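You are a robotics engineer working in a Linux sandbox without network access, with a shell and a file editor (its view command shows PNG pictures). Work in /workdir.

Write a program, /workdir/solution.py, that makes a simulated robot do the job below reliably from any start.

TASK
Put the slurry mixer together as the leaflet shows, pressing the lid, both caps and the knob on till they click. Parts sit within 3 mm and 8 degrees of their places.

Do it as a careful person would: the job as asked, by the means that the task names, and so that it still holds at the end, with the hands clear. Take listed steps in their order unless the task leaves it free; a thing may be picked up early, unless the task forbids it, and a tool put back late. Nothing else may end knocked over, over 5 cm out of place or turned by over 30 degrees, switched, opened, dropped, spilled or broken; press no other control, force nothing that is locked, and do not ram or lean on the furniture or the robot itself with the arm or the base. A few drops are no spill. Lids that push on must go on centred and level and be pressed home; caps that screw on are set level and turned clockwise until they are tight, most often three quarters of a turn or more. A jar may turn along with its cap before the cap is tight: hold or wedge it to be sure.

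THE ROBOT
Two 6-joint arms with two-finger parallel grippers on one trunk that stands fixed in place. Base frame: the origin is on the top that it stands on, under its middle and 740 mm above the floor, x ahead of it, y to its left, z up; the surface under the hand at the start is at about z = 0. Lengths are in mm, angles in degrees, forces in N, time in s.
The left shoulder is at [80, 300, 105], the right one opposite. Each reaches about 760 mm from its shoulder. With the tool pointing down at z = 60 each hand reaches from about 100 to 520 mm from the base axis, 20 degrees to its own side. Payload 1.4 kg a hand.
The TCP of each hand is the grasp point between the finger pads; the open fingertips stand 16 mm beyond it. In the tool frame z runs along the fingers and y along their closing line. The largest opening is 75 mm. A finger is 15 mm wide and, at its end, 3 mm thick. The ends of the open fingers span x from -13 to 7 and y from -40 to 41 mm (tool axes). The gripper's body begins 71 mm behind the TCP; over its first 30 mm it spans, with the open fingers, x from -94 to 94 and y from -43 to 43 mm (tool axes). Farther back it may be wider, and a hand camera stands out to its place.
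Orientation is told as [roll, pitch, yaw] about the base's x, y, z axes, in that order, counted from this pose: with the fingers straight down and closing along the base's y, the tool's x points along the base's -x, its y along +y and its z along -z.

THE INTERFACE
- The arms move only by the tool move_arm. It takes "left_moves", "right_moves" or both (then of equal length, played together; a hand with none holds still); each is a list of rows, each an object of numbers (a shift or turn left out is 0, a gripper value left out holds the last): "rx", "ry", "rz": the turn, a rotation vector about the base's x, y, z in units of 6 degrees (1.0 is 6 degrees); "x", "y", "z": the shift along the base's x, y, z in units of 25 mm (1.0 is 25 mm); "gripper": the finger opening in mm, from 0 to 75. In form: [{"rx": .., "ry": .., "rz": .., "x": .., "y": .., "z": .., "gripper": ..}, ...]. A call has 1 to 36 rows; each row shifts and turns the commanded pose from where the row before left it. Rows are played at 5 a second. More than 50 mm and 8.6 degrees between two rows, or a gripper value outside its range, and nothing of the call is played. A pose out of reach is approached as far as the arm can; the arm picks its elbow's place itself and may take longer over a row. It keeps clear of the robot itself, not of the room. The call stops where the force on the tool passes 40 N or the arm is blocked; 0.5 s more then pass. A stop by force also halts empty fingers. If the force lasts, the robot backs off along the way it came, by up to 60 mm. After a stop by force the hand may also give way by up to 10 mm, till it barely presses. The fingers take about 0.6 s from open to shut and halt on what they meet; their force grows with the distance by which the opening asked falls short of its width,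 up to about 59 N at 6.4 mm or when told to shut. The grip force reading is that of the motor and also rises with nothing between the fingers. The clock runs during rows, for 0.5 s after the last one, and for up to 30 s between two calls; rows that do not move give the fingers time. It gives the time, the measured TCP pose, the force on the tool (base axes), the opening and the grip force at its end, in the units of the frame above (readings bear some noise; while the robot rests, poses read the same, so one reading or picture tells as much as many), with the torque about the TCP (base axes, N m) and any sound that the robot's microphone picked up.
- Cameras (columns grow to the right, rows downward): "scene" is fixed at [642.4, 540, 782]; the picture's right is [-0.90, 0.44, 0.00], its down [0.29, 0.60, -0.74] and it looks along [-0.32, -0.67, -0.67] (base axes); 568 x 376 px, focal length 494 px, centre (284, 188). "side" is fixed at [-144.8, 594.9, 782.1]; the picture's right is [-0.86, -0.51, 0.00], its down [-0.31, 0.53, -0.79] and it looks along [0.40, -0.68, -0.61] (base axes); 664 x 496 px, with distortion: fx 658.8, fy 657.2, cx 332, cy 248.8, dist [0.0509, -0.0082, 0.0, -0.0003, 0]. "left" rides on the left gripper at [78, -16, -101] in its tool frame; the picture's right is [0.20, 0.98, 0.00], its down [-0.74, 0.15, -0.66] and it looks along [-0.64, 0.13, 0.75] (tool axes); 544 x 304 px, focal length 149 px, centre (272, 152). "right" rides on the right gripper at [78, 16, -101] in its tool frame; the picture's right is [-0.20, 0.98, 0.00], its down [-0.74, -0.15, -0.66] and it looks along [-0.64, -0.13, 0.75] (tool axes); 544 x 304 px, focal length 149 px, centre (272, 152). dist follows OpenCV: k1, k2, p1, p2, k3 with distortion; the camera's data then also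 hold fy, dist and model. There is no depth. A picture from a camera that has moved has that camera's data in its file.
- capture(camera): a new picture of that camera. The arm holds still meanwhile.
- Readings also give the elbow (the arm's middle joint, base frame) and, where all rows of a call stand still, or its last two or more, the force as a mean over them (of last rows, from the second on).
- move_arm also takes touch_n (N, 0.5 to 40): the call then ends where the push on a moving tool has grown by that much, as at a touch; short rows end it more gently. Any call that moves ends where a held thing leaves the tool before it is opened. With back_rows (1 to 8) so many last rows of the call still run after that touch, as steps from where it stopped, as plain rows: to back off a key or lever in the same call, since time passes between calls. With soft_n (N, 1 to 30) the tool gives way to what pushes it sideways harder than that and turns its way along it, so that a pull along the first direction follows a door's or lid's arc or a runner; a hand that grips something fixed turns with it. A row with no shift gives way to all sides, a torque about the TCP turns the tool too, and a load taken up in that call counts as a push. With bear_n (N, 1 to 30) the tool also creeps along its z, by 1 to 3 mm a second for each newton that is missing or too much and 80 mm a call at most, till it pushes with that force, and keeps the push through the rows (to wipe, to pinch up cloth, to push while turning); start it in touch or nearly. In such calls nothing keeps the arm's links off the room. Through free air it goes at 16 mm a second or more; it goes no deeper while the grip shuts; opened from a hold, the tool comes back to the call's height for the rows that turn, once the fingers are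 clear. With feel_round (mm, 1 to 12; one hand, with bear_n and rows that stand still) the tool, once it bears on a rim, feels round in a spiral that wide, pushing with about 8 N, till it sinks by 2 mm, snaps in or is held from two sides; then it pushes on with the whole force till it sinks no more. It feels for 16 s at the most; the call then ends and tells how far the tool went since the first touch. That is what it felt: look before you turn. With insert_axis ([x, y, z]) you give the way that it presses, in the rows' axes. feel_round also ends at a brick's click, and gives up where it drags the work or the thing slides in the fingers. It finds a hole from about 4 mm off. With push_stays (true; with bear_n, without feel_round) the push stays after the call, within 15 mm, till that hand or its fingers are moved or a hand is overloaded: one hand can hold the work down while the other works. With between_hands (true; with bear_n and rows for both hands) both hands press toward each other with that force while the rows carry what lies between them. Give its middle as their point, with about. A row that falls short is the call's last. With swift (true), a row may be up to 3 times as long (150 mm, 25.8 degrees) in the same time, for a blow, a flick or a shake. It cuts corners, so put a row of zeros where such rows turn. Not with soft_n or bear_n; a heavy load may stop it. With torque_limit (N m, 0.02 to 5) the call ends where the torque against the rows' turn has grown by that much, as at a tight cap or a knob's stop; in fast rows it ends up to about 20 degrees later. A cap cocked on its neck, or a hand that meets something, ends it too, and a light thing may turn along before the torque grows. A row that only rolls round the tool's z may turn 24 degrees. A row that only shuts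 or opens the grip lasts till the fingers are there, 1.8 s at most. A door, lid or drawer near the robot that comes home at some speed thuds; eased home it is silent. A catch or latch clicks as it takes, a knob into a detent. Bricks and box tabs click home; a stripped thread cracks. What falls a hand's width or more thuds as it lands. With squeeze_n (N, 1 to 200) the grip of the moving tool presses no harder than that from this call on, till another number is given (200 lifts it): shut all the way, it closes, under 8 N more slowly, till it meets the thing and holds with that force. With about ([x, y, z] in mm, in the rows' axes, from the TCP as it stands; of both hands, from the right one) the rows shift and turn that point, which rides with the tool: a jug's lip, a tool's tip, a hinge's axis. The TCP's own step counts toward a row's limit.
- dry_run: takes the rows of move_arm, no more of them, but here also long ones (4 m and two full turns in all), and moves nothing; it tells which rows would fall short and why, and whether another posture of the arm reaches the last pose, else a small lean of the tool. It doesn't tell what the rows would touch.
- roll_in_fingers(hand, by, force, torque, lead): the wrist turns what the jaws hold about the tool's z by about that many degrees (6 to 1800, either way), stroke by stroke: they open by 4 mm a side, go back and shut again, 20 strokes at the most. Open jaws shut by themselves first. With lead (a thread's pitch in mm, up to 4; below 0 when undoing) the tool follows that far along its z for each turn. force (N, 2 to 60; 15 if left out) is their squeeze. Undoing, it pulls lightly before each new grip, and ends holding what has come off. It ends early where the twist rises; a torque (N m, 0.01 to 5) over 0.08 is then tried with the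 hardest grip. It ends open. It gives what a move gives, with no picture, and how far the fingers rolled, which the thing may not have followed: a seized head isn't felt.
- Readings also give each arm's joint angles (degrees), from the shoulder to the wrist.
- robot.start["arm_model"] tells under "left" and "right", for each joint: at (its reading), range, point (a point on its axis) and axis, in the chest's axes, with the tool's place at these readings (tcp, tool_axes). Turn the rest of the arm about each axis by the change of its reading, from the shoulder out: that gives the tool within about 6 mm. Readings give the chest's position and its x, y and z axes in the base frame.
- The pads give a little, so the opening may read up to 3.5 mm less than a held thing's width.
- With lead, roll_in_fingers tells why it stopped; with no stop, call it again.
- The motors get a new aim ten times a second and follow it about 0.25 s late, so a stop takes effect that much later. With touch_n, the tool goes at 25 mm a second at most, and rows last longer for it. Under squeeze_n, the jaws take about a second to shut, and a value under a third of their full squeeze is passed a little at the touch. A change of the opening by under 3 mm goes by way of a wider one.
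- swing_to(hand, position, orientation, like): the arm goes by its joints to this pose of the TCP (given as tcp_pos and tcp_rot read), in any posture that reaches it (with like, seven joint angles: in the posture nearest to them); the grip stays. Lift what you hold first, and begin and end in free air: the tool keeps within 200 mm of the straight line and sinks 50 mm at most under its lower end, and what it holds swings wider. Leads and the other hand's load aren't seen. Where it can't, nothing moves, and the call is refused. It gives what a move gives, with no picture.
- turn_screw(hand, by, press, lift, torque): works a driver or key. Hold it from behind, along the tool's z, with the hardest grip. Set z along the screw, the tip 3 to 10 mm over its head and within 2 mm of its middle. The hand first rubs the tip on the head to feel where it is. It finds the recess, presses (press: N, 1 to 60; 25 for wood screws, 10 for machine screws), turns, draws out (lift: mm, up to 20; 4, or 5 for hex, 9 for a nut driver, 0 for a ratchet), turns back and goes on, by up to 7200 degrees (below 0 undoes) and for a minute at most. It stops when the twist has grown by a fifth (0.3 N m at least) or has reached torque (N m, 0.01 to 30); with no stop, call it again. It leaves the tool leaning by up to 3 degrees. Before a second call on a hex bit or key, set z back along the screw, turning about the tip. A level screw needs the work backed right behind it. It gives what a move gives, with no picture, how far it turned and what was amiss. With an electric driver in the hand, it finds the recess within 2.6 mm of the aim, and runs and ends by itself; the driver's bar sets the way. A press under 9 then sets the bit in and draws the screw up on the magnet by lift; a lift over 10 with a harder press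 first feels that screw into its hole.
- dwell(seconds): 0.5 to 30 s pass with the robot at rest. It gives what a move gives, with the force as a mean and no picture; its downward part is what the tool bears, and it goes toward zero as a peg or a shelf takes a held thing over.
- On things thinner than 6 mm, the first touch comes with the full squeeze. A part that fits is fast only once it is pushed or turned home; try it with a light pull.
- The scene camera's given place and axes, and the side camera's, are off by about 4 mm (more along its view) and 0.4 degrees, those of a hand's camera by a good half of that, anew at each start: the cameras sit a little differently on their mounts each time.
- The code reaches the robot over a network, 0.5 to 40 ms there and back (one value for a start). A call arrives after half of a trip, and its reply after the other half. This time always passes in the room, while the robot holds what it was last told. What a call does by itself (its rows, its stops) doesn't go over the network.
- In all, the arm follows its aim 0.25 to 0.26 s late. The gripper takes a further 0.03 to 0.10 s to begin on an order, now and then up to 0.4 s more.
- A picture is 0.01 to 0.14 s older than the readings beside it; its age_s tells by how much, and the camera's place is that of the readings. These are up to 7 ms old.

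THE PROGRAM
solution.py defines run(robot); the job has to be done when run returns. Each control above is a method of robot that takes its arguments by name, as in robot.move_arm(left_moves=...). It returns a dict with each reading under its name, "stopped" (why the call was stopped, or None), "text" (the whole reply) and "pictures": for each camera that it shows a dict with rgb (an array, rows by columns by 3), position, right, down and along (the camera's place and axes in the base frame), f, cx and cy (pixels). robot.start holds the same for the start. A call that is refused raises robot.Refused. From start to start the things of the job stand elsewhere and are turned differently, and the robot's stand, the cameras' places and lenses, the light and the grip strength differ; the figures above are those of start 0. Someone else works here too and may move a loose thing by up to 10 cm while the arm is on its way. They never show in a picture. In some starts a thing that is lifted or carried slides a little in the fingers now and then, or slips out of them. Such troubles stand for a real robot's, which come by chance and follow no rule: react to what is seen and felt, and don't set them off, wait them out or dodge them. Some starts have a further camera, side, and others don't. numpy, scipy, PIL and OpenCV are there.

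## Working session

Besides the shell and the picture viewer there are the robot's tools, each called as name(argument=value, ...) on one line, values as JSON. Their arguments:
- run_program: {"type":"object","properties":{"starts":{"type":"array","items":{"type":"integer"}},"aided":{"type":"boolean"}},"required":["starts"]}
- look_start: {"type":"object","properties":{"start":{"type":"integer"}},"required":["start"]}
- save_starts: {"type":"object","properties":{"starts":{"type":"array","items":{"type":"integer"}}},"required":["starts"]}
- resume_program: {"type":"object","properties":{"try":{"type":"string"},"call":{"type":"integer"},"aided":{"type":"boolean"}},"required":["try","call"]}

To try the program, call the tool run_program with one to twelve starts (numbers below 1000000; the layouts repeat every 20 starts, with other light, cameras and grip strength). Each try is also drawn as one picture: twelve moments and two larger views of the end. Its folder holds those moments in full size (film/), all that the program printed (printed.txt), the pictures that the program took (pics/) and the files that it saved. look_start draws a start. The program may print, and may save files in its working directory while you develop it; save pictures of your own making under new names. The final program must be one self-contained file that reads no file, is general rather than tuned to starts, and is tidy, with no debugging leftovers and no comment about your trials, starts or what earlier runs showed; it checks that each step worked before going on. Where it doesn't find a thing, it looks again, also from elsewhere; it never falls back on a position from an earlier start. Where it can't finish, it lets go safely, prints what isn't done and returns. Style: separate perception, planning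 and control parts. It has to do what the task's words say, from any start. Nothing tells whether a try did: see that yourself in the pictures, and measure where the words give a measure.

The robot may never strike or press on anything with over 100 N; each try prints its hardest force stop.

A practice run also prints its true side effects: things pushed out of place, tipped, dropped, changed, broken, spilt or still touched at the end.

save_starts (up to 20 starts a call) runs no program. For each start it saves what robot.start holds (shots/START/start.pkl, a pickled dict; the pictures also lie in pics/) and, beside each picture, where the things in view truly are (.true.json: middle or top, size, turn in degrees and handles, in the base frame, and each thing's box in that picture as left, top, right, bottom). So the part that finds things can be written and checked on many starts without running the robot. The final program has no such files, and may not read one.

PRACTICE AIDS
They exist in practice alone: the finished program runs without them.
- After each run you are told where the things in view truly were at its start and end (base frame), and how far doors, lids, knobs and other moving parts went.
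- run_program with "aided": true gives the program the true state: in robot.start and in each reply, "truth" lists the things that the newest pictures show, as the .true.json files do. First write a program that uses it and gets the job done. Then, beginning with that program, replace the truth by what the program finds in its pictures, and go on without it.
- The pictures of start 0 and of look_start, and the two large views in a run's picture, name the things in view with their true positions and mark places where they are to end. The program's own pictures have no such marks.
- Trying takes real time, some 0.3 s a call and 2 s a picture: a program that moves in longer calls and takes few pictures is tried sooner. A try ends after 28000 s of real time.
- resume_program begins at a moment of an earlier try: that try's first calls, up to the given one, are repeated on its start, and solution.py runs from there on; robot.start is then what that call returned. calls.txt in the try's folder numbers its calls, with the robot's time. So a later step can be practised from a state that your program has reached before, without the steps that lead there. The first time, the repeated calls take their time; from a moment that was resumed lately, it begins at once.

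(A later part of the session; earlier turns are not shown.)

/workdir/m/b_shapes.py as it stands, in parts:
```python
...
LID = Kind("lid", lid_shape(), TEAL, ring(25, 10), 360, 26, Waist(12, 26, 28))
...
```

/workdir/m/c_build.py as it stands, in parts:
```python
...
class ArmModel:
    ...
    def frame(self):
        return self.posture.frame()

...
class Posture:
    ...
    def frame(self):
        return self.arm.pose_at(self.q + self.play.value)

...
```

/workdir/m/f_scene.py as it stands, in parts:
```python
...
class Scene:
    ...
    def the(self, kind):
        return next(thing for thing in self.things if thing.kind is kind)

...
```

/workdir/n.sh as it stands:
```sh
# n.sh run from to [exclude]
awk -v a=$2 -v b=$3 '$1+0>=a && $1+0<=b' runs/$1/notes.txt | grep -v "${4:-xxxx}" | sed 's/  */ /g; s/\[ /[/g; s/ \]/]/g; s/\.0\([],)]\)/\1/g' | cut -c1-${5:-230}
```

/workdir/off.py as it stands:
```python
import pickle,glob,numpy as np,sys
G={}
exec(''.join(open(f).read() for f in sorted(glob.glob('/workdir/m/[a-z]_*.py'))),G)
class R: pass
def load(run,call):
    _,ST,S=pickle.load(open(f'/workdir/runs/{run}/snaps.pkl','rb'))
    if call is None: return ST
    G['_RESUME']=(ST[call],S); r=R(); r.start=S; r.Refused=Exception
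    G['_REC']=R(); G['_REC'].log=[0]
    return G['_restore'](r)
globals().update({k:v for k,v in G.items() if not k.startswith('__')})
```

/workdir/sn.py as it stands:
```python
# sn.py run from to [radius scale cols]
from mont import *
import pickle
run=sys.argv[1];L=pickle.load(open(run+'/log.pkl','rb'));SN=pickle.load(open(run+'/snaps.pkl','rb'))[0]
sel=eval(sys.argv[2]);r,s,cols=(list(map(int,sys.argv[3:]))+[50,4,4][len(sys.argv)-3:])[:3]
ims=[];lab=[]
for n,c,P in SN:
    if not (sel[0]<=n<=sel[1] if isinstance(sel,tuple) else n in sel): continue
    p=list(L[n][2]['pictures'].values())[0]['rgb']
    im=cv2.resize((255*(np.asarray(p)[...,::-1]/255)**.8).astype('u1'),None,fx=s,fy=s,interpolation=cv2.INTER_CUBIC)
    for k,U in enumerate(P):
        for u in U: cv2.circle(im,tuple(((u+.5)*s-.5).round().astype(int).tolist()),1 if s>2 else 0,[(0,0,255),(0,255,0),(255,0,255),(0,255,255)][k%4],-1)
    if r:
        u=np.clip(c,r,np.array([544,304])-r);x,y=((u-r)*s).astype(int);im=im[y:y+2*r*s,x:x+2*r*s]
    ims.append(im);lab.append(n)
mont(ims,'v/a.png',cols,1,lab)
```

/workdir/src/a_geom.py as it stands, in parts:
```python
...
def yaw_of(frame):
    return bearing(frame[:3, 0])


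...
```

View /workdir/v/a.png

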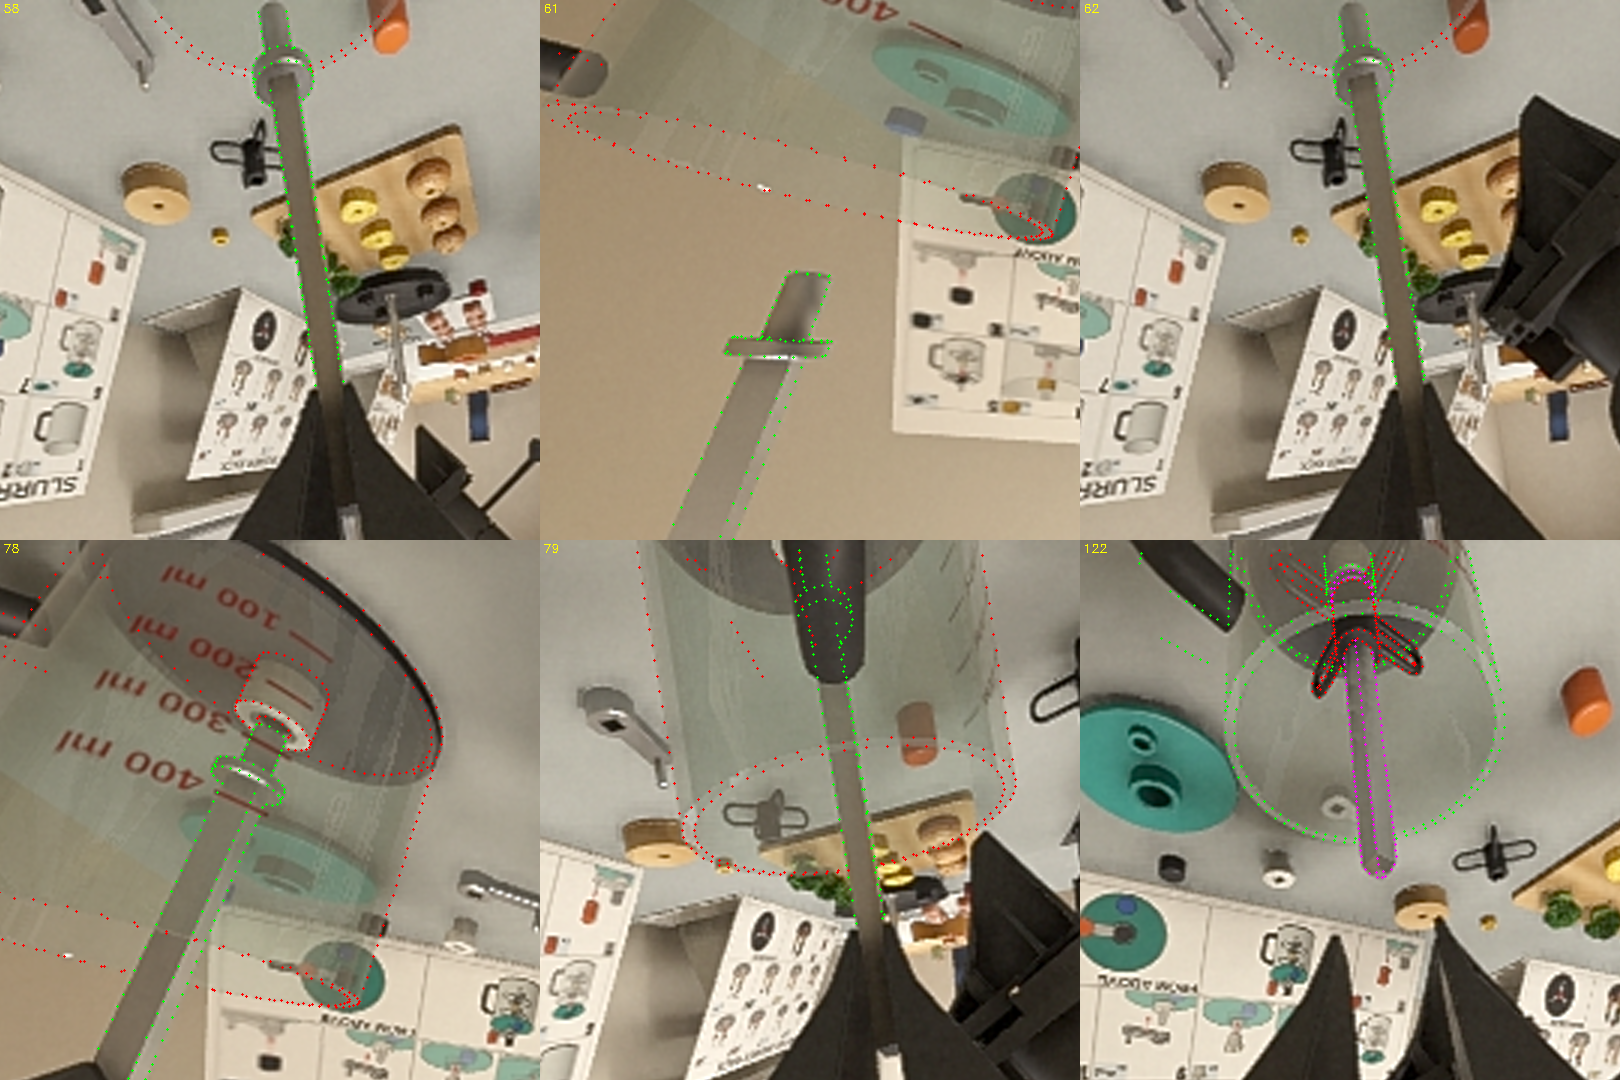

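```bash
cd /workdir && grep -n 'SAVE' runs/048_start348/notes.txt; a=$(grep 'SAVE 4' runs/048_start348/notes.txt | cut -d' ' -f1); b=$(grep 'SAVE 6' runs/048_start348/notes.txt | cut -d' ' -f1); sh n.sh 048_start348 $a $b 'settle\|drift\|jugmatch' 230
```

```text
13:44 SAVE 0 cpu 58
14:44 SAVE 0 cpu 65
60:81 SAVE 1 cpu 69
103:117 SAVE 2 cpu 76
149:157 SAVE 3 cpu 83
199:198 SAVE 4 cpu 91
258:246 SAVE 5 cpu 98
301:283 SAVE 6 cpu 105
371:338 SAVE 7 cpu 115
420:378 SAVE 8 cpu 125
462:414 SAVE 9 cpu 133
198 SAVE 4 cpu 91
198 grasp lid 47.25 True tilt 25 [-2. -1. 129. 39. 74. -39.] [26. 5. 99. 55. 93. 6.]
201 checkjug 0.37
203 checkjug 0.21
203 confirm lid 0.64 [0.05 0.04 -0. 0. 0. -0.06]
204 down [0.75 0.71 0.17 0.1 -0.11 -0.15]
205 checkjug 0.34
205 confirm lid 0.65 [0.01 0.03 -0. 0. 0. 0.66]
206 down [0.15 -0.24 -0.23 -0.13 -0.01 0.07]
207 grip 27.80
209 hold 0.64 0.64 [0.38 0.47 -0.01 -0.4 0.69 0.08] [0.4 0.47 -0.04 -0.4 0.72 0.07] 27.80
212 hold 0.68 0.68 [0.01 -0.17 0.39 0.24 1.76 -0.12] [0.01 -0.17 0.42 0.29 1.79 -0.01] 27.50
212 watch jug 0.43 [-0.53 -0.7 -0. 0. -0. 0.59] shaft 0.43 [0.07 -0.23 -0.03 -0.08 -0.33 -1.98] lid 0.68 [0. -0.01 -0.02 0.01 0.11 -0.02]
216 hold 0.65 0.65 [-0.51 -0.12 0.54 0.14 -1.79 -0.16] [-0.31 -0.08 0.39 0.29 -1.64 -0.05] 27.50
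216 watch jug 0.46 [-1.52 -0.46 0. 0. -0. 0.61] shaft 0.47 [-0.01 -0.24 0.07 -0.25 -0.04 1.44] lid 0.69 [-0.05 -0.09 0.21 0.4 0.05 0.07]
219 watch jug 0.48 [-1.82 -0.45 0. 0. -0. 0.59] shaft 0.28 [-0.01 -0.3 -0.05 -0.11 -0. 0.01] lid 0.57 [-0.17 0.18 -5.21 -0.09 -0.06 -0.26]
219 lined [0.26 -0.14 1.1] miss [0.77 -0.71 -1.72 -0.43 0.63 -0.02]
223 watch jug 0.49 [-1.67 -0.53 0. 0. -0. 0.61] shaft 0.30 [0.02 -0.25 -0. -0.12 -0.01 -0.21] lid 0.60 [0.1 0.11 -0. -0.29 -0.25 -0.29]
223 lined [-0.17 -0.36 3.16] miss [-0.25 -0.06 0.24 -0.24 0.07 0.08]
224 in [-0.67 0.61 -22.33] [-1, -0.6, -3.3]
226 watch jug 0.49 [-2. -0.34 0. 0. 0. 0.49] shaft 0.08 [-0.05 -0.17 -0.01 -0.2 0.01 0.42] lid 0.60 [-0.24 -0.23 -0.15 0.48 0.52 -0.33]
226 seen [-0.38 -0.9 -22.89] [([368, -143, 148], 69, 1, [135, 162])]
229 watch jug 0.48 [-2.26 -0.28 -0. 0. 0. 0.4] shaft 0.24 [0.07 -0.18 0.07 -0.16 -0.04 -0.04] lid 0.57 [0.29 0.05 0.05 -0.37 -0.46 -0.04]
229 lined [-0.82 -0.79 7.42] miss [0.29 -1.23 -0.57 -0.09 0.52 -0.21]
235 watch jug 0.52 [-0.43 -0.26 0. 0. 0. 0.19] shaft 0.35 [-0.04 -0.13 -0.07 -0.26 0.07 0.56] lid 0.57 [-0.08 0.27 0.13 -0.41 -0.28 -0.11]
235 lined [0.27 -0.32 2.68] miss [0.51 -0.4 -0.45 -0.05 -0.04 0.23]
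236 in [0.64 -0.42 -6.05] [0.6, 0.4, 4.7]
238 watch jug 0.54 [0.02 -0.43 0. 0. -0. 0.25] shaft 0.38 [-0.06 -0.14 0.01 -0.43 0.02 1.] lid 0.57 [0.01 0.01 -0.01 0.25 -0.71 -0.1]
238 seen [1.13 -0.04 -5.88] [([369, -142, 116], 68, 0, [103, 130])]
239 press 8 [0.5, 0, 7.6] 0
240 press 14 [1.7, 1, 13.7] 0
241 TEXT heard: snap
241 press 20 [-0.7, 0.9, 18.5] 1
244 placed lid [([368, -142, 115], 68, 0, [102, 128])] [([373, -123, 55], 75, 0, [0, 110])]
246 SAVE 5 cpu 98
246 grasp spout cap 40.15 True tilt 20 [20. -23. 148. 40. 95. 15.] [23. 16. 84. 65. 99. 25.]
249 checkjug 0.49
251 checkjug 0.46
251 confirm spout cap 0.79 [-0.02 0.02 -0. 0. 0. 0.]
252 down [0.82 -0.09 -0.3 0.38 -0.21 -0.2]
253 checkjug 0.47
253 confirm spout cap 0.73 [0.02 0.01 -0. 0. -0. -0.]
254 down [0.39 0.32 -0.01 0.21 -0.15 -0.22]
255 grip 20.00
257 hold 0.49 0.59 [-0.24 0.32 0.25 -0.19 0.32 0.07] [0.92 0.53 -1.05 -0.15 5.43 0.09] 20.00
260 hold 0.30 0.43 [-0.08 0.16 0.27 0.06 0.7 -0.02] [0.95 -0.01 -0.62 0.32 6.52 -0.12] 20.00
260 watch lid 0.60 [-0.09 0.01 0.12 0.18 -0.11 -0.42] jug 0.70 [0.98 -0.54 0. 0. -0. -0.14] shaft 0.41 [-0.01 0.07 0.01 0.01 0.23 -0.23] spout cap 0.32 [-0.01 -0.14 -0.15 0.19 0.31 -0.]
264 hold 0.47 0.48 [0.98 1.62 1.01 0.54 -0.24 -0.2] [0.96 1.61 1.03 0.57 -0.52 -0.21] 20.00
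264 watch lid 0.56 [-0.04 -0.03 0.06 0.02 -0.11 -1.96] jug 0.66 [1.12 -0.46 0. 0. -0. -0.25] shaft 0.37 [-0.02 0.07 0.01 0.08 0.29 -2.82] spout cap 0.49 [0.53 -0.19 1.03 -0.6 0.16 -0.]
267 watch lid 0.63 [-0.13 0.01 0.08 0.15 -0.03 -4.94] jug 0.63 [1.82 -0.32 0. 0. -0. -0.35] shaft 0.47 [-0.02 0.06 0.03 -0.02 0.45 1.38] spout cap 0.49 [0.71 -0.58 -0.21 0.31 -0.65 -0.]
267 lined [2.74 -1.24 8.87] miss [0.57 1.46 1. -0.04 -0.25 0.26]
273 watch lid 0.66 [-0.11 0.07 0.1 0.17 -0.05 -5.23] jug 0.60 [2.08 -0.44 0. 0. -0. -0.29] shaft 0.52 [-0.01 0.07 -0. -0.57 0.5 16.11] spout cap 0.43 [0.2 -0.17 -0.43 -0.19 -0.79 -0.]
273 lined [-0.5 -0.86 2.59] miss [0.31 -0.4 0.02 -0.16 -0.04 -0.15]
274 in [1.05 -0.78 -5.61] [1.4, 1.6, 3.8]
276 watch lid 0.65 [-0.05 0.07 0.03 0.14 0.15 -1.65] jug 0.58 [2.15 -0.75 0. 0. -0. -0.08] shaft 0.51 [0.01 0.08 0.02 -0.52 0.73 0.02] spout cap 0.45 [-0.22 -0.42 0.1 0.65 0.24 -0.]
276 seen [-1.88 -0.58 -5.37] [([400, -154, 124], -178, 2, [116, 132])]
277 press 8 [2.9, 1.7, 7.7] 0
278 TEXT heard: snap
278 press 14 [-0.5, 0.9, 13.2] 1
281 placed spout cap [([400, -155, 123], -178, 0, [115, 130])] [([373, -123, 55], 75, 0, [0, 110])]
283 SAVE 6 cpu 105
283 grasp bush 46.50 True tilt 35 [34. -19. 147. 21. 90. 2.] [30. -2. 107. 47. 105. 23.]
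```

```bash
cd /workdir && a=$(grep 'SAVE 4' runs/037_start182/notes.txt | cut -d' ' -f1); b=$(grep 'SAVE 5' runs/037_start182/notes.txt | cut -d' ' -f1); sh n.sh 037_start182 $a $b 'settle\|drift\|jugmatch' 230
```

```text
329 SAVE 4 cpu 119
329 grasp lid 48.27 True tilt 30 [-2. 10. 119. 26. 90. -1.] [21. 16. 88. 53. 100. 18.]
332 checkjug 0.43
334 checkjug 0.34
334 confirm lid 0.64 [0.62 -0.39 0. -0. 0. -0.55]
335 down [0.55 0.6 -0.75 0.07 0.21 0.29]
336 checkjug 0.38
336 confirm lid 0.60 [0.48 -0.12 0. 0. 0. -0.43]
337 down [-0.31 0.06 0.56 -0.12 0.08 0.2]
338 grip 27.60
340 hold 0.63 0.64 [0.35 0.28 -1.29 0.96 0.56 2.44] [0.37 0.29 -1.37 -0.02 0.43 0.83] 27.60
343 hold 0.63 0.63 [-0.75 -0.22 0.97 1.01 -0.09 1.36] [-0.89 -0.29 1.18 1. -0.21 1.23] 27.60
343 watch jug 0.60 [-0.07 -0.57 0. -0. -0. 0.39] shaft 0.46 [-0.09 0.02 -0.02 -0.21 -0.29 -0.23] lid 0.66 [0.16 -0.09 -0.1 -0.07 -0.18 -2.86]
345 RESYNC left [-0.13 -1.08 2.41 -0.42 0.04 -0.03] [34. 42. 37. 57. 82. -7.]
348 hold 0.57 0.57 [0.24 0.17 -0.45 -0.27 -0.33 0.55] [0.29 0.14 -0.48 -0.25 -0.32 0.59] 27.60
348 watch jug 0.57 [0.16 -0.52 0. -0. -0. 0.14] shaft 0.39 [-0.17 0.16 -0.1 0.08 0.2 -0.78] lid 0.59 [0.18 0.06 -0.07 -0.2 0.41 -0.3]
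351 watch jug 0.60 [0.05 -0.2 0. -0. -0. 0.25] shaft 0.29 [-0.27 0.19 -0.07 -0.06 0.34 0.74] lid 0.56 [-0.22 0.22 0.34 0.2 -0.13 2.01]
351 lined [-0.75 0.44 7.06] miss [-0.58 0.12 -1.2 -0.11 0.44 0.1]
355 watch jug 0.61 [0.07 -0.23 0. -0. -0. 0.31] shaft 0.21 [-0.3 0.18 -0.11 -0.02 0.34 0.28] lid 0.57 [-0.01 -0.03 -0. 0.09 -0.3 0.38]
355 lined [-0.08 -0.29 3.31] miss [0.04 -0.39 0.29 -0.09 0.12 0.09]
356 in [-0.69 -0.47 -22.11] [0.9, 0.5, 0.9]
358 watch jug 0.57 [-0.12 -0.21 0. -0. 0. 0.4] shaft 0.04 [-0.26 0.06 -0.1 -0.33 0.31 -2.27] lid 0.57 [0.45 0.29 -0.42 -1.17 -0.1 -1.6]
358 seen [-0.95 -0.53 -22.18] [([447, -167, 149], 118, 1, [135, 163])]
361 watch jug 0.56 [-0.31 -0.33 0. -0. 0. 0.2] shaft 0.34 [-0.25 0.12 -0.03 -0.03 0.12 1.24] lid 0.53 [0. 0.28 -0.45 -0.11 0.27 -1.12]
361 lined [0.73 0.19 6.4] miss [-0.08 0.48 -1.11 -0.4 0.14 -0.12]
365 watch jug 0.55 [-0.08 -0.67 0. -0. -0. 0.12] shaft 0.36 [-0.23 0.17 0.05 -0.1 0.15 0.97] lid 0.47 [0.02 0.15 -0.02 -0.01 -0.05 0.48]
365 lined [-1.13 0.53 3.01] miss [0.23 -0.92 0.05 -0.21 0.07 -0.1]
368 watch jug 0.56 [-0.26 -0.43 0. -0. -0. 0.15] shaft 0.44 [-0.26 0.02 0.03 -0.16 0.25 -1.44] lid 0.55 [0.13 -0.18 -0.03 0.04 0.07 -0.57]
368 lined [0.63 0.01 3.23] miss [-0.46 0.42 0.28 0.07 0.15 -0.08]
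369 in [-0.25 -0.39 -6.66] [2.7, 1.4, 2.6]
371 watch jug 0.58 [0.01 -0.43 0. -0. -0. -0.1] shaft 0.48 [-0.19 0.12 0.04 -0.1 0.28 0.86] lid 0.52 [0.03 -0.35 0.42 1.01 0.47 2.02]
371 seen [0.69 -0.49 -5.6] [([448, -167, 117], 120, 1, [103, 131])]
372 press 8 [0.7, -0.3, 6.6] 0
373 press 14 [0.9, 0.2, 12.7] 0
374 TEXT heard: snap
374 press 20 [0.4, 0.9, 16.3] 1
377 placed lid [([448, -167, 115], 120, 0, [102, 128])] [([439, -149, 55], 114, 0, [0, 110])]
379 RESYNC left [1.71 0.34 -0.78 -0.46 0.95 1.25] [-2. -20. 96. 70. 89. -1.]
380 SAVE 5 cpu 129
380 grasp spout cap 42.22 True tilt 25 [56. 18. 109. 32. 89. -2.] [19. 28. 68. 63. 91. 3.]
```

```bash
cd /workdir && python3 sn.py runs/048_start348 "[203,205,209,212,215,216,222,223,234,235,237,238]" 50 4 4; python3 - <<'E'
import pickle
from off import *
L=pickle.load(open('runs/048_start348/log.pkl','rb'))
for n in range(195,246):
    o=L[n][2]
    for t in o.get('truth',[]):
        if t['name'].endswith('lid'): print(n,L[n][0],t['centre'],t['yaw'],t['tilt'], o.get('right_tcp_rot'))
job=load('048_start348',198); print(yaw_of(job.scene.the(LID).frame()))
E
```

```text
195 capture [343.0, -288.0, 13.0] 95.0 0 None
196 capture [343.0, -288.0, 13.0] 95.0 0 None
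197 dry_run [343.0, -288.0, 13.0] 95.0 0 None
198 move_arm [343.0, -288.0, 13.0] 95.0 0 [0.4, -26.5, 24.8]
199 dry_run [343.0, -288.0, 13.0] 95.0 0 None
200 move_arm [343.0, -288.0, 13.0] 95.0 0 [-0.8, -24.5, 34.8]
201 capture [343.0, -288.0, 13.0] 95.0 0 None
202 move_arm [343.0, -288.0, 13.0] 95.0 0 [3.1, -20.7, 38.3]
203 capture [343.0, -288.0, 13.0] 95.0 0 None
204 move_arm [343.0, -288.0, 13.0] 95.0 0 [3.1, -21.0, 38.2]
205 capture [343.0, -288.0, 13.0] 95.0 0 None
206 move_arm [343.0, -288.0, 13.0] 95.0 0 [3.0, -20.7, 39.1]
207 move_arm [343.0, -288.0, 13.0] 95.0 0 [3.0, -20.7, 39.1]
208 move_arm [342.0, -288.0, 62.0] 95.0 0 [3.3, -20.4, 39.0]
209 capture [342.0, -288.0, 62.0] 95.0 0 None
210 dry_run [342.0, -288.0, 62.0] 95.0 0 None
211 move_arm [369.0, -145.0, 201.0] 70.0 1 [-1.3, -21.6, 20.3]
212 capture [369.0, -145.0, 201.0] 70.0 1 None
213 dry_run [369.0, -145.0, 201.0] 70.0 1 None
214 move_arm [369.0, -145.0, 201.0] 70.0 1 [-1.2, -21.6, 20.3]
215 capture [369.0, -145.0, 201.0] 70.0 1 None
216 capture [369.0, -145.0, 201.0] 70.0 1 None
217 move_arm [369.0, -142.0, 172.0] 68.0 1 [-1.0, -21.2, 20.1]
218 capture [369.0, -142.0, 172.0] 68.0 1 None
219 capture [369.0, -142.0, 172.0] 68.0 1 None
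220 move_arm [368.0, -144.0, 174.0] 68.0 1 [-0.8, -21.7, 20.1]
221 move_arm [368.0, -143.0, 174.0] 68.0 1 [-0.8, -21.7, 20.2]
222 capture [368.0, -143.0, 174.0] 68.0 1 None
223 capture [368.0, -143.0, 174.0] 68.0 1 None
224 move_arm [368.0, -143.0, 148.0] 69.0 1 [-0.3, -21.5, 20.7]
225 capture [368.0, -143.0, 148.0] 69.0 1 None
226 capture [368.0, -143.0, 148.0] 69.0 1 None
227 move_arm [369.0, -143.0, 130.0] 68.0 1 [-0.8, -21.5, 20.4]
228 capture [369.0, -143.0, 130.0] 68.0 1 None
229 capture [369.0, -143.0, 130.0] 68.0 1 None
230 move_arm [368.0, -142.0, 123.0] 68.0 1 [-0.4, -21.3, 20.5]
231 move_arm [368.0, -143.0, 124.0] 68.0 1 [-0.6, -21.3, 20.5]
232 move_arm [368.0, -142.0, 127.0] 68.0 1 [-0.6, -21.6, 20.5]
233 move_arm [368.0, -142.0, 125.0] 68.0 1 [-0.5, -21.4, 20.6]
234 capture [368.0, -142.0, 125.0] 68.0 1 None
235 capture [368.0, -142.0, 125.0] 68.0 1 None
236 move_arm [369.0, -142.0, 116.0] 68.0 0 [0.1, -21.5, 20.5]
237 capture [369.0, -142.0, 116.0] 68.0 0 None
238 capture [369.0, -142.0, 116.0] 68.0 0 None
239 move_arm [368.0, -142.0, 116.0] 68.0 0 [-0.2, -21.3, 20.7]
240 move_arm [368.0, -142.0, 116.0] 68.0 0 [-0.4, -21.1, 20.7]
241 move_arm [368.0, -142.0, 115.0] 68.0 0 [-0.6, -20.5, 20.8]
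242 move_arm [368.0, -142.0, 115.0] 68.0 0 [0.0, -21.3, 20.5]
243 move_arm [368.0, -142.0, 115.0] 68.0 0 [0.0, -21.3, 20.6]
244 move_arm [368.0, -142.0, 115.0] 68.0 0 [0.1, -21.6, 20.5]
245 dry_run [368.0, -142.0, 115.0] 68.0 0 None
95.75114777614766
```

View /workdir/v/a.png

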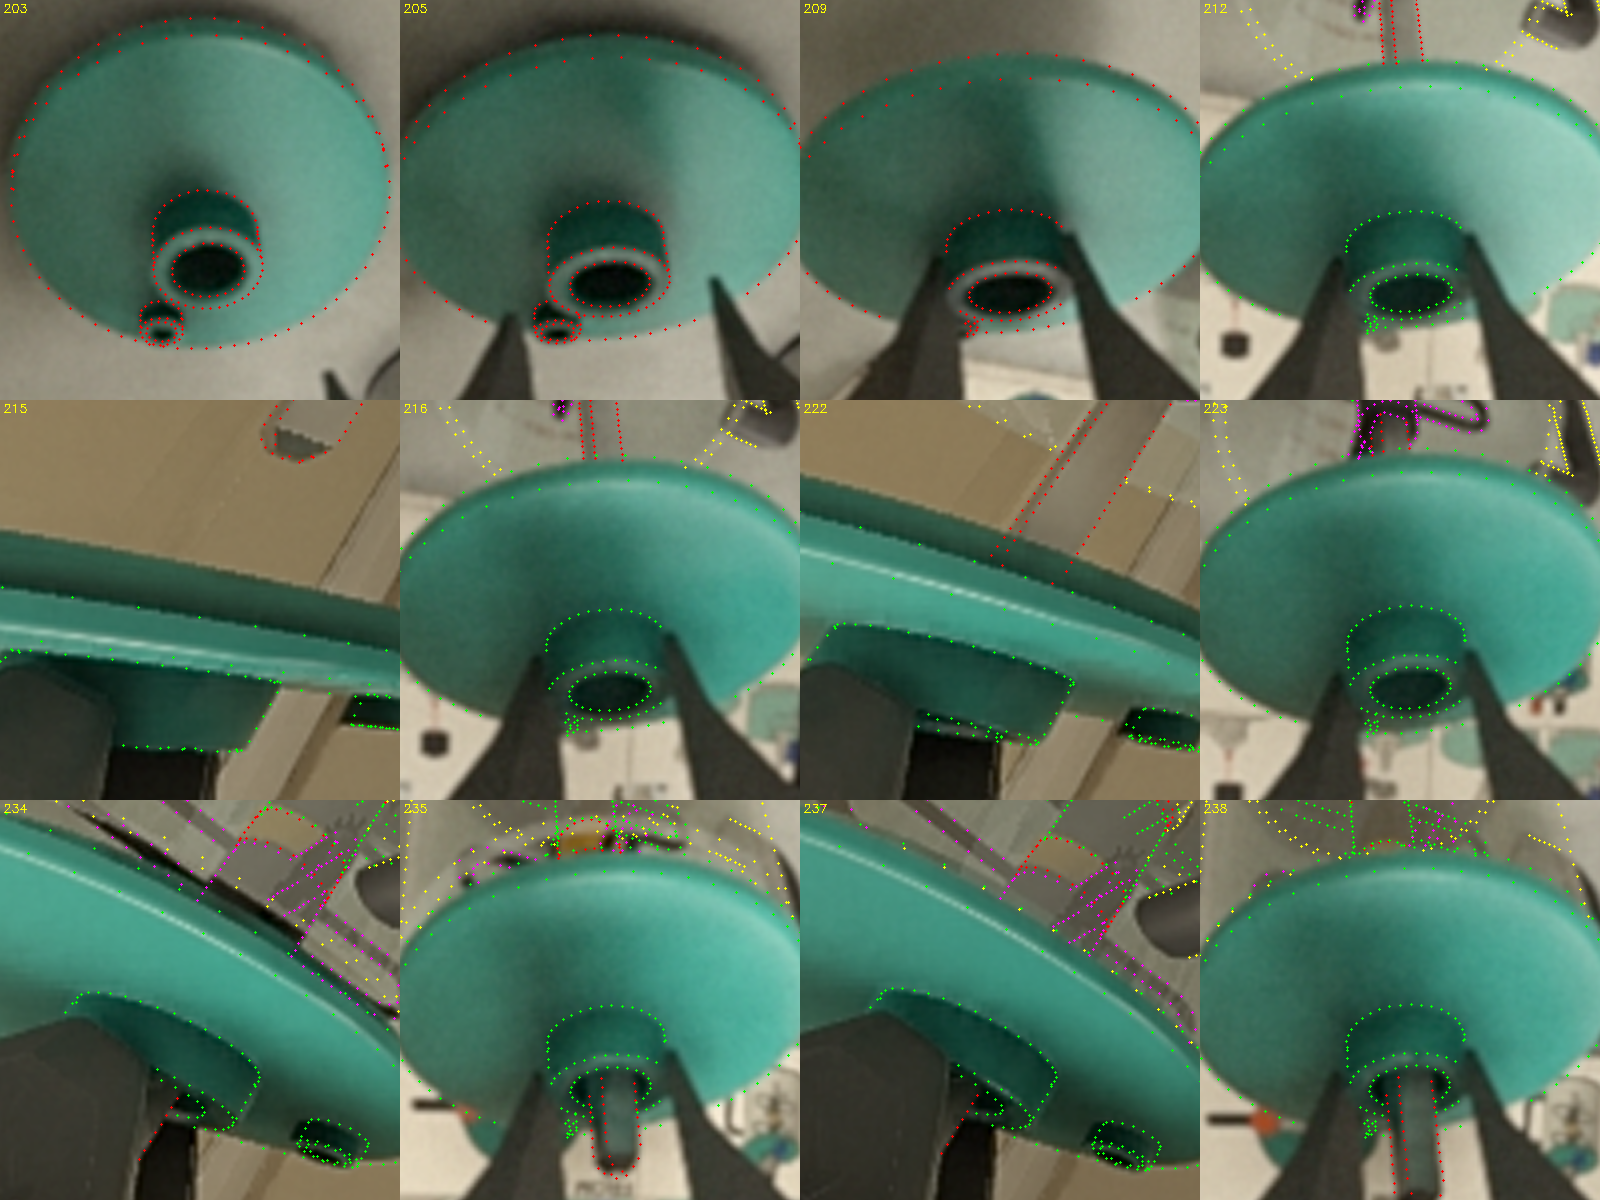

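```bash
cd /workdir && a=$(grep 'SAVE 6' runs/048_start357/notes.txt | cut -d' ' -f1); sh n.sh 048_start357 $a 2000 'settle\|drift\|jugmatch\|watch\|checkjug' 200 | head -150
```

```text
298 SAVE 6 cpu 109
298 grasp bush 45.74 True tilt 25 [22. 27. 92. 37. 78. -21.] [32. 3. 96. 57. 77. -24.]
303 confirm bush 0.73 [-0.02 -0.11 0. -0. -0. -0.19]
304 down [-0.15 -0.57 0.24 0.25 0.19 0.11]
305 confirm bush 0.66 [-0.08 -0.13 0. 0. -0. 0.12]
306 down [-0.89 -0.13 -0.16 0.03 0.08 0.04]
307 grip 23.10
309 hold 0.33 0.33 [0.84 0.8 -0.41 -0.56 1.77 0.22] [-0.04 0.53 0.88 -0.43 1.86 0.13] 23.10
312 hold 0.29 0.29 [-0.13 0.54 -0.11 -0.91 -0.5 0.3] [-1.46 0. 1.89 -0.39 -0.64 0.22] 23.10
316 hold 0.47 0.48 [-0.5 -0.01 0.81 -0.09 -0.2 0.18] [-0.71 -0.16 0.93 0.37 -0.59 0.29] 23.10
319 lined [1.7 0.36 9.03] miss [1.19 -0.43 1.45 0.63 -0. -0.33]
324 lined [1.45 0.53 4.06] miss [2.11 0.67 1.13 -0.54 -0. 0.32]
327 lined [0.48 1.32 3.8] miss [0.29 1.48 0.72 -0.33 -0.05 0.33]
331 lined [0.78 0.23 2.72] miss [0.7 0.24 -0.17 0.07 -0.1 -0.19]
332 in [0.42 0.17 -20.36] [1.5, 0.3, 1]
334 seen [0.03 0.27 -20.38] [([347, -95, 151], 4, 2, [138, 163])]
337 lined [0.43 0.64 8.95] miss [0.69 -1.24 0.8 1.14 0.03 0.32]
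340 lined [-0.78 0.69 3.83] miss [0.62 1.1 0.85 -0.16 -0.16 0.18]
343 lined [0.53 -0.06 3.08] miss [0.64 0.65 -0.26 -0.29 0.05 0.19]
344 in [0.28 -0.94 -1.46] [-2.5, -2.1, 6.9]
346 seen [-1.02 0.77 -0.45] [([346, -95, 139], -1, 4, [126, 152])]
350 lined [0.85 -0.95 6.91] miss [-0.7 -0.7 -1.39 0.15 -0.01 0.56]
353 lined [-0.7 0.33 3.16] miss [0.62 0.73 0.3 -0.2 0.16 0.19]
354 in [0.13 -0.89 -1.27] [-0.8, -0.5, 6.6]
356 seen [-0.34 0.94 -0.69] [([347, -96, 138], -1, 5, [125, 151])]
360 lined [0.49 0.01 7.72] miss [0.64 -0.1 -0.75 0.04 -0.21 0.73]
363 lined [-1.07 0.77 3.45] miss [0.57 1.13 0.73 -0.3 -0.15 0.13]
366 lined [0.02 1.51 3.38] miss [1.12 -0.98 0.43 0.7 -0.2 -0.22]
369 lined [-0.22 1.02 3.26] miss [0.76 0.07 0.47 -0.12 -0.15 -0.32]
370 in [-0.25 -0.76 -1.97] [-1.6, -2, 7.1]
372 seen [-0.72 0.65 -0.84] [([346, -96, 138], -3, 4, [125, 151])]
373 SETBACK it does not go on
380 hold 0.39 0.39 [0.68 0.02 -0.57 0.14 0.7 -0.04] [0.39 -0.11 -0.01 0.32 1.07 -0.16] 23.10
384 hold 0.56 0.56 [-1.06 -0.09 0.83 0.01 -1.81 -0.16] [-1.44 -0.27 1.05 0.3 -2.48 -0.27] 23.10
387 lined [1.86 0.17 6.69] miss [1.88 0.09 -1.41 0.43 -0.05 -0.07]
391 lined [1.04 0.28 2.5] miss [0.63 0.27 -0.45 0.04 -0.13 -0.01]
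394 lined [1.71 0.07 3.36] miss [1.93 -0.18 0.31 0.09 0.3 0.07]
397 lined [1.08 0.14 3.44] miss [0.88 0.26 0.47 -0.07 -0.21 -0.23]
398 in [-0.36 -0.67 -20.34] [1.6, -0.7, 0.2]
400 seen [-0.41 -0.82 -20.07] [([348, -96, 150], -4, 2, [138, 163])]
403 lined [0.58 -1.72 4.65] miss [-2. -0.29 -3.19 -0.23 0.42 -0.18]
407 lined [-0.71 -0.11 3.87] miss [0.14 1.45 0.8 -0.49 -0.15 -0.42]
408 in [-1.37 -0.5 -0.2] [-4, -3.5, 4]
410 seen [-1.41 1.3 0.47] [([347, -94, 139], 0, 3, [127, 152])]
414 lined [-0.2 0.46 7.63] miss [0.89 -0.06 -0.36 0.01 -0.05 -0.27]
419 lined [-0.09 1.59 2.79] miss [1.55 0.19 -0.12 0.25 -0.19 -0.19]
422 lined [-0.89 0.62 2.69] miss [0.02 0.26 0.04 0.15 -0.07 0.42]
425 lined [-1.17 0.35 2.49] miss [0.15 0.98 -0.57 0.3 -0.02 0.1]
426 in [-0.37 -0.07 -1.68] [-1.9, -1.6, 7.4]
428 seen [-0.5 0.9 -0.8] [([347, -95, 138], -1, 3, [126, 151])]
432 lined [0.46 -0.42 7.33] miss [0.63 -0.38 -0.48 -0.42 -0.06 -0.2]
436 lined [-0.38 0.7 2.81] miss [0.37 0.19 0.23 0.27 0. -0.21]
437 in [0.31 -0.53 -2.35] [-2.9, -1.8, 4.7]
439 seen [0.25 0.98 -1.17] [([346, -96, 138], 0, 4, [125, 151])]
440 SETBACK it does not go on
447 hold 0.24 0.24 [0.15 0.54 -0.21 -1.33 0.17 0.47] [-0.68 0.33 0.85 -1.31 -0.37 0.32] 23.10
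451 grasp bush 48.52 True tilt 25 [2. -8. 134. 29. 96. 19.] [34. 2. 98. 54. 87. 1.]
454 confirm bush 0.64 [-0.08 -0.1 0. -0. 0. 0.1]
455 down [-0.86 0.32 -1.08 0.26 0.31 0.04]
456 confirm bush 0.49 [-0.2 -0.3 -0. 0. -0. 0.28]
457 down [0.66 -0.01 1.1 0.04 -0.04 -0.27]
458 grip 23.70
460 hold 0.35 0.35 [0.54 0.58 -0.32 0.76 1.27 0.41] [-0.35 0.37 0.92 0.78 1.13 0.38] 23.70
463 hold 0.54 0.55 [0.57 0.28 -0.68 -0.69 1.46 0.62] [0.4 0.2 -0.25 -1.01 2.09 -0.04] 23.70
467 hold 0.51 0.51 [-0.55 -0.16 0.84 -0.15 0.02 0.17] [-0.58 -0.15 0.87 -0.15 -0.04 0.18] 23.70
470 lined [0.96 1.57 7.49] miss [0.43 2.44 -0.49 -0.16 0.47 0.66]
473 lined [1.2 0.03 3.38] miss [1.51 1.02 0.2 -0.25 0.3 0.43]
476 lined [0.21 0.49 3.49] miss [0.35 -0.02 0.41 0.22 -0.29 -0.28]
477 in [-0.62 0.29 -21.28] [-1.1, -0.2, -0.5]
479 seen [-0.41 -0.46 -21.15] [([349, -95, 149], 0, 3, [137, 162])]
482 lined [0.1 0.58 6.3] miss [0.99 -0.56 -1.7 -0.15 0.25 -0.44]
486 lined [-0. 0.02 2.98] miss [-0.21 0.24 -0.06 0.13 -0.15 0.36]
487 in [-0.58 0.33 -0.48] [-2.9, -1.7, 5.5]
489 seen [-1.17 1.33 0.14] [([348, -95, 139], 2, 4, [126, 152])]
492 lined [-1. 0.92 8.56] miss [-0.57 0.93 0.53 1.47 -1.56 0.74]
495 lined [-0.46 0.9 3.2] miss [0.84 0.78 0.1 -0.06 -0.22 0.33]
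498 lined [-0.24 0.79 2.86] miss [0.32 0.15 0.02 0.1 -0.23 -0.03]
499 in [-1.79 0.73 -0.56] [-1.7, -0.6, 7.6]
501 seen [-1.21 1.63 0.62] [([349, -94, 139], 2, 3, [127, 152])]
504 lined [-1.62 1.57 8.9] miss [0.43 2.31 0.42 0.81 -1.74 0.44]
509 lined [-0.4 0.89 1.83] miss [-0.76 0.57 -0.83 -0.04 0.04 0.]
510 in [-1.87 1.27 -0.52] [-2.5, -1.7, 5.9]
512 seen [-2.03 1.42 0.54] [([349, -93, 139], 2, 3, [127, 152])]
513 SETBACK it does not go on
520 hold 0.26 0.28 [-0.14 0.01 0.29 0.44 0.15 0.05] [-4.39 -0.71 3.54 -0.93 -6.48 -1.51] 23.60
524 grasp bush 47.56 True tilt 25 [2. -6. 132. 30. 99. 28.] [37. 2. 97. 55. 97. 23.]
527 confirm bush 0.66 [0.53 -0.26 -0. 0. 0. -2.88]
528 down [0.5 -0.25 -0.6 0.05 0.09 0.04]
529 confirm bush 0.46 [0.05 -0.27 -0. 0. 0. 2.34]
530 down [0.27 0.68 0.37 0.09 0.11 -0.1]
531 TEXT heard: thud, thud
531 SETBACK the fingers did not close on it
562 confirm knob 0.77 [-0.07 -0.03 -0. -0. -0. 0.]
562 confirm shaft stand 0.59 [-2.4 -1.72 -0. 0. -0. -0.]
562 confirm jug 0.54 [-0.47 1.77 0. 0. -0. 0.71]
562 confirm shaft cap 0.83 [0.14 0.11 0. -0. -0. -0.]
562 confirm crank 0.67 [0.01 -0.4 -0. -0. 0. 0.55]
562 refind bush 0.26 (array([230.03, -315.44, -0.]), 0) [([667, -925, -728], -78, 180, [-740, -716])]
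602 confirm knob 0.78 [0.03 -0.13 0. -0. -0. 0.]
602 confirm shaft stand 0.79 [0.21 0.32 -0. 0. -0. 0.]
602 confirm jug 0.54 [-0.15 -0.28 -0. -0. 0. -0.04]
602 confirm shaft cap 0.81 [-0.27 -0.14 0. -0. -0. 0.]
602 confirm crank 0.62 [0.03 -0.08 -0. -0. 0. 0.14]
602 refind bush 0.17 (array([215.47, 129.83, 12.74]), 90) [([667, -925, -728], -78, 180, [-740, -716])]
642 confirm knob 0.77 [0.29 -0.13 -0. -0. -0. 0.]
642 confirm shaft stand 0.69 [0.11 -0.43 -0. -0. -0. 0.]
642 confirm jug 0.49 [0.39 0.58 0. -0. 0. -0.13]
642 confirm shaft cap 0.81 [0.54 -0.24 0. -0. -0. 0.]
642 confirm crank 0.58 [0.09 0.14 -0. -0. 0. -1.06]
642 refind bush 0.18 (array([216.89, 209.06, 8.77]), 75) [([667, -925, -728], -78, 180, [-740, -716])]
642 END cpu 224
```

```bash
cd /workdir && grep -h SETBACK runs/03[5-9]*/notes.txt runs/04*/notes.txt | cut -d' ' -f3- | sort | uniq -c | sort -rn; grep -H 'Setback' runs/03[5-9]*/printed.txt runs/04*/printed.txt | sed 's/runs.//; s/.printed.txt.Setback with the//' | uniq -c
```

```text
     25 it is not where it was
     16 something is in the hand's way
     13 there is no way to carry it
     13 the arm fell short
      7 the fingers did not close on it
      6 the right hand was held up
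      6 the jug is not where it was
      6 it does not go on
      5 the right arm finds no free way back
      4 there is no way to grasp it
      2 stopped in row 16 (right hand): the held thing left the tool; the commanded pose is now the measured one
      2 stopped in row 10 (right hand): the held thing left the tool; the commanded pose is now the measured one
      2 it is not on its seat
      1 the way is out of the arm's reach
      1 the right arm fell short
      1 stopped in row 9 (right hand): the held thing left the tool; the commanded pose is now the measured one
      1 stopped in row 9 (right hand): the arm was blocked (hand on something outside); the commanded pose is now the measured one
      1 stopped in row 8 (right hand): the held thing left the tool; the commanded pose is now the measured one
      1 stopped in row 7 (right hand): the arm was blocked (hand on something outside); the commanded pose is now the measured one
      1 stopped in row 15 (right hand): the held thing left the tool; the commanded pose is now the measured one
      1 stopped in row 15 (right hand): the arm was blocked (hand on something outside); the commanded pose is now the measured one
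      1 stopped in row 14 (right hand): the force on the tool passed its limit at 41 N (the readings are from after the stop); the commanded pose is now the measured one
      1 stopped in row 14 (right hand): the arm was blocked (hand on something outside); the commanded pose is now the measured one
      1 stopped in row 13 (right hand): the arm was blocked (hand on something outside); the commanded pose is now the measured one
      1 stopped in row 12 (right hand): the held thing left the tool; the commanded pose is now the measured one
      1 stopped in row 12 (right hand): the force on the tool passed its limit at 40 N (the readings are from after the stop); the commanded pose is now the measured one
      1 it has to be grasped another way
      1 035_start160 beater: it is not where it was
      1 035_start162 shaft: the jug is not where it was
      1 035_start162 lid: stopped in row 10 (right hand): the held thing left the tool; the commanded pose is now the measured one
      1 035_start164 beater: it is not where it was
      1 035_start175 beater: it is not where it was
      1 035_start175 lid: stopped in row 15 (right hand): the held thing left the tool; the commanded pose is now the measured one
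      1 036_start166 spacer: stopped in row 7 (right hand): the arm was blocked (hand on something outside); the commanded pose is now the measured one
      2 036_start166 spacer: something is in the hand's way
      1 036_start166 spacer: stopped in row 15 (right hand): the arm was blocked (hand on something outside); the commanded pose is now the measured one
      4 036_start166 spacer: something is in the hand's way
      1 036_start166 spacer: stopped in row 10 (right hand): the held thing left the tool; the commanded pose is now the measured one
      1 036_start166 spacer: stopped in row 14 (right hand): the force on the tool passed its limit at 41 N (the readings are from after the stop); the commanded pose is now the measured one
      1 036_start166 spacer: stopped in row 14 (right hand): the arm was blocked (hand on something outside); the commanded pose is now the measured one
      1 036_start166 spacer: stopped in row 13 (right hand): the arm was blocked (hand on something outside); the commanded pose is now the measured one
      1 036_start166 spacer: stopped in row 12 (right hand): the force on the tool passed its limit at 40 N (the readings are from after the stop); the commanded pose is now the measured one
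      1 036_start166 spacer: something is in the hand's way
      1 036_start168 shaft: the jug is not where it was
      1 036_start168 shaft: it does not go on
      1 036_start171 shaft cap: the right arm fell short
      2 036_start173 shaft: the jug is not where it was
      1 036_start182 beater: it is not on its seat
      1 037_start166 lid: stopped in row 16 (right hand): the held thing left the tool; the commanded pose is now the measured one
      1 037_start179 spout cap: it is not where it was
      1 037_start182 spacer: there is no way to grasp it
      1 037_start203 beater: it is not on its seat
      1 037_start204 crank: the fingers did not close on it
      1 037_start207 crank: stopped in row 9 (right hand): the held thing left the tool; the commanded pose is now the measured one
      1 037_start208 shaft: the jug is not where it was
      1 037_start208 bush: it is not where it was
      1 037_start210 lid: it is not where it was
      1 038_start211 shaft cap: the arm fell short
      1 038_start214 beater: it is not where it was
      1 038_start215 shaft: the jug is not where it was
      1 038_start215 crank: the way is out of the arm's reach
      1 038_start216 beater: it is not where it was
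      1 038_start216 bush: it does not go on
      1 038_start218 beater: it is not where it was
      1 038_start222 spacer: there is no way to grasp it
      1 038_start223 knob: it is not where it was
      1 039_start241 lid: it is not where it was
      1 039_start247 spout cap: it is not where it was
      3 039_start247 spout cap: something is in the hand's way
      1 039_start247 spout cap: the arm fell short
      2 039_start247 spout cap: something is in the hand's way
      1 039_start247 spout cap: the arm fell short
      1 039_start247 spout cap: something is in the hand's way
      1 039_start247 spout cap: the arm fell short
      2 039_start247 spout cap: something is in the hand's way
      1 039_start247 spout cap: the arm fell short
      1 039_start247 spout cap: something is in the hand's way
      1 039_start251 spout cap: it does not go on
      1 039_start251 shaft cap: the arm fell short
      1 040_start302 spacer: there is no way to grasp it
     11 040_start304 crank: the fingers did not close on it
      1 040_start304 crank: stopped in row 11 (right hand): the held thing left the tool; the commanded pose is now the measured one
      1 040_start307 crank: stopped in row 11 (right hand): the held thing left the tool; the commanded pose is now the measured one
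      1 040_start308 bush: it does not go on
      1 042_start247 crank: it is not where it was
      1 042_start304 knob: it is not where it was
      2 042_start310 spout cap: the arm fell short
      1 042_start310 spout cap: the right hand was held up
      1 042_start310 spout cap: the arm fell short
      5 042_start310 spout cap: the right hand was held up
      1 042_start310 spout cap: the arm fell short
      2 042_start310 spout cap: there is no way to carry it
      1 042_start310 spout cap: the right arm finds no free way back
      4 042_start310 spout cap: there is no way to carry it
      1 042_start310 spout cap: the right arm finds no free way back
      2 042_start310 spout cap: there is no way to carry it
      1 042_start310 spout cap: the right arm finds no free way back
      2 042_start310 spout cap: there is no way to carry it
      1 042_start310 spout cap: the right arm finds no free way back
      2 042_start310 spout cap: there is no way to carry it
      1 042_start310 spout cap: the right arm finds no free way back
      1 042_start310 spout cap: there is no way to carry it
      2 042_start311 shaft cap: the arm fell short
      1 042_start313 shaft cap: stopped in row 9 (right hand): the arm was blocked (hand on something outside); the commanded pose is now the measured one
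      1 042_start314 lid: stopped in row 8 (right hand): the held thing left the tool; the commanded pose is now the measured one
      1 042_start314 lid: it has to be grasped another way
      1 042_start316 lid: it is not where it was
      1 042_start318 lid: it is not where it was
      1 042_start319 knob: it is not where it was
      2 045_start322 spacer: there is no way to grasp it
      1 045_start323 beater: it is not where it was
      1 045_start325 spout cap: it is not where it was
      1 045_start327 shaft cap: it is not where it was
      4 046_start324 crank: the fingers did not close on it
      1 047_start310 spout cap: the arm fell short
      1 048_start340 crank: it is not where it was
      1 048_start344 shaft: stopped in row 16 (right hand): the held thing left the tool; the commanded pose is now the measured one
      1 048_start344 shaft: the fingers did not close on it
      1 048_start344 beater: it is not where it was
      1 048_start346 lid: it is not where it was
      1 048_start353 beater: it is not where it was
      1 048_start354 crank: stopped in row 12 (right hand): the held thing left the tool; the commanded pose is now the measured one
      1 048_start355 lid: it is not where it was
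      3 048_start357 bush: it does not go on
      1 048_start357 bush: the fingers did not close on it
```

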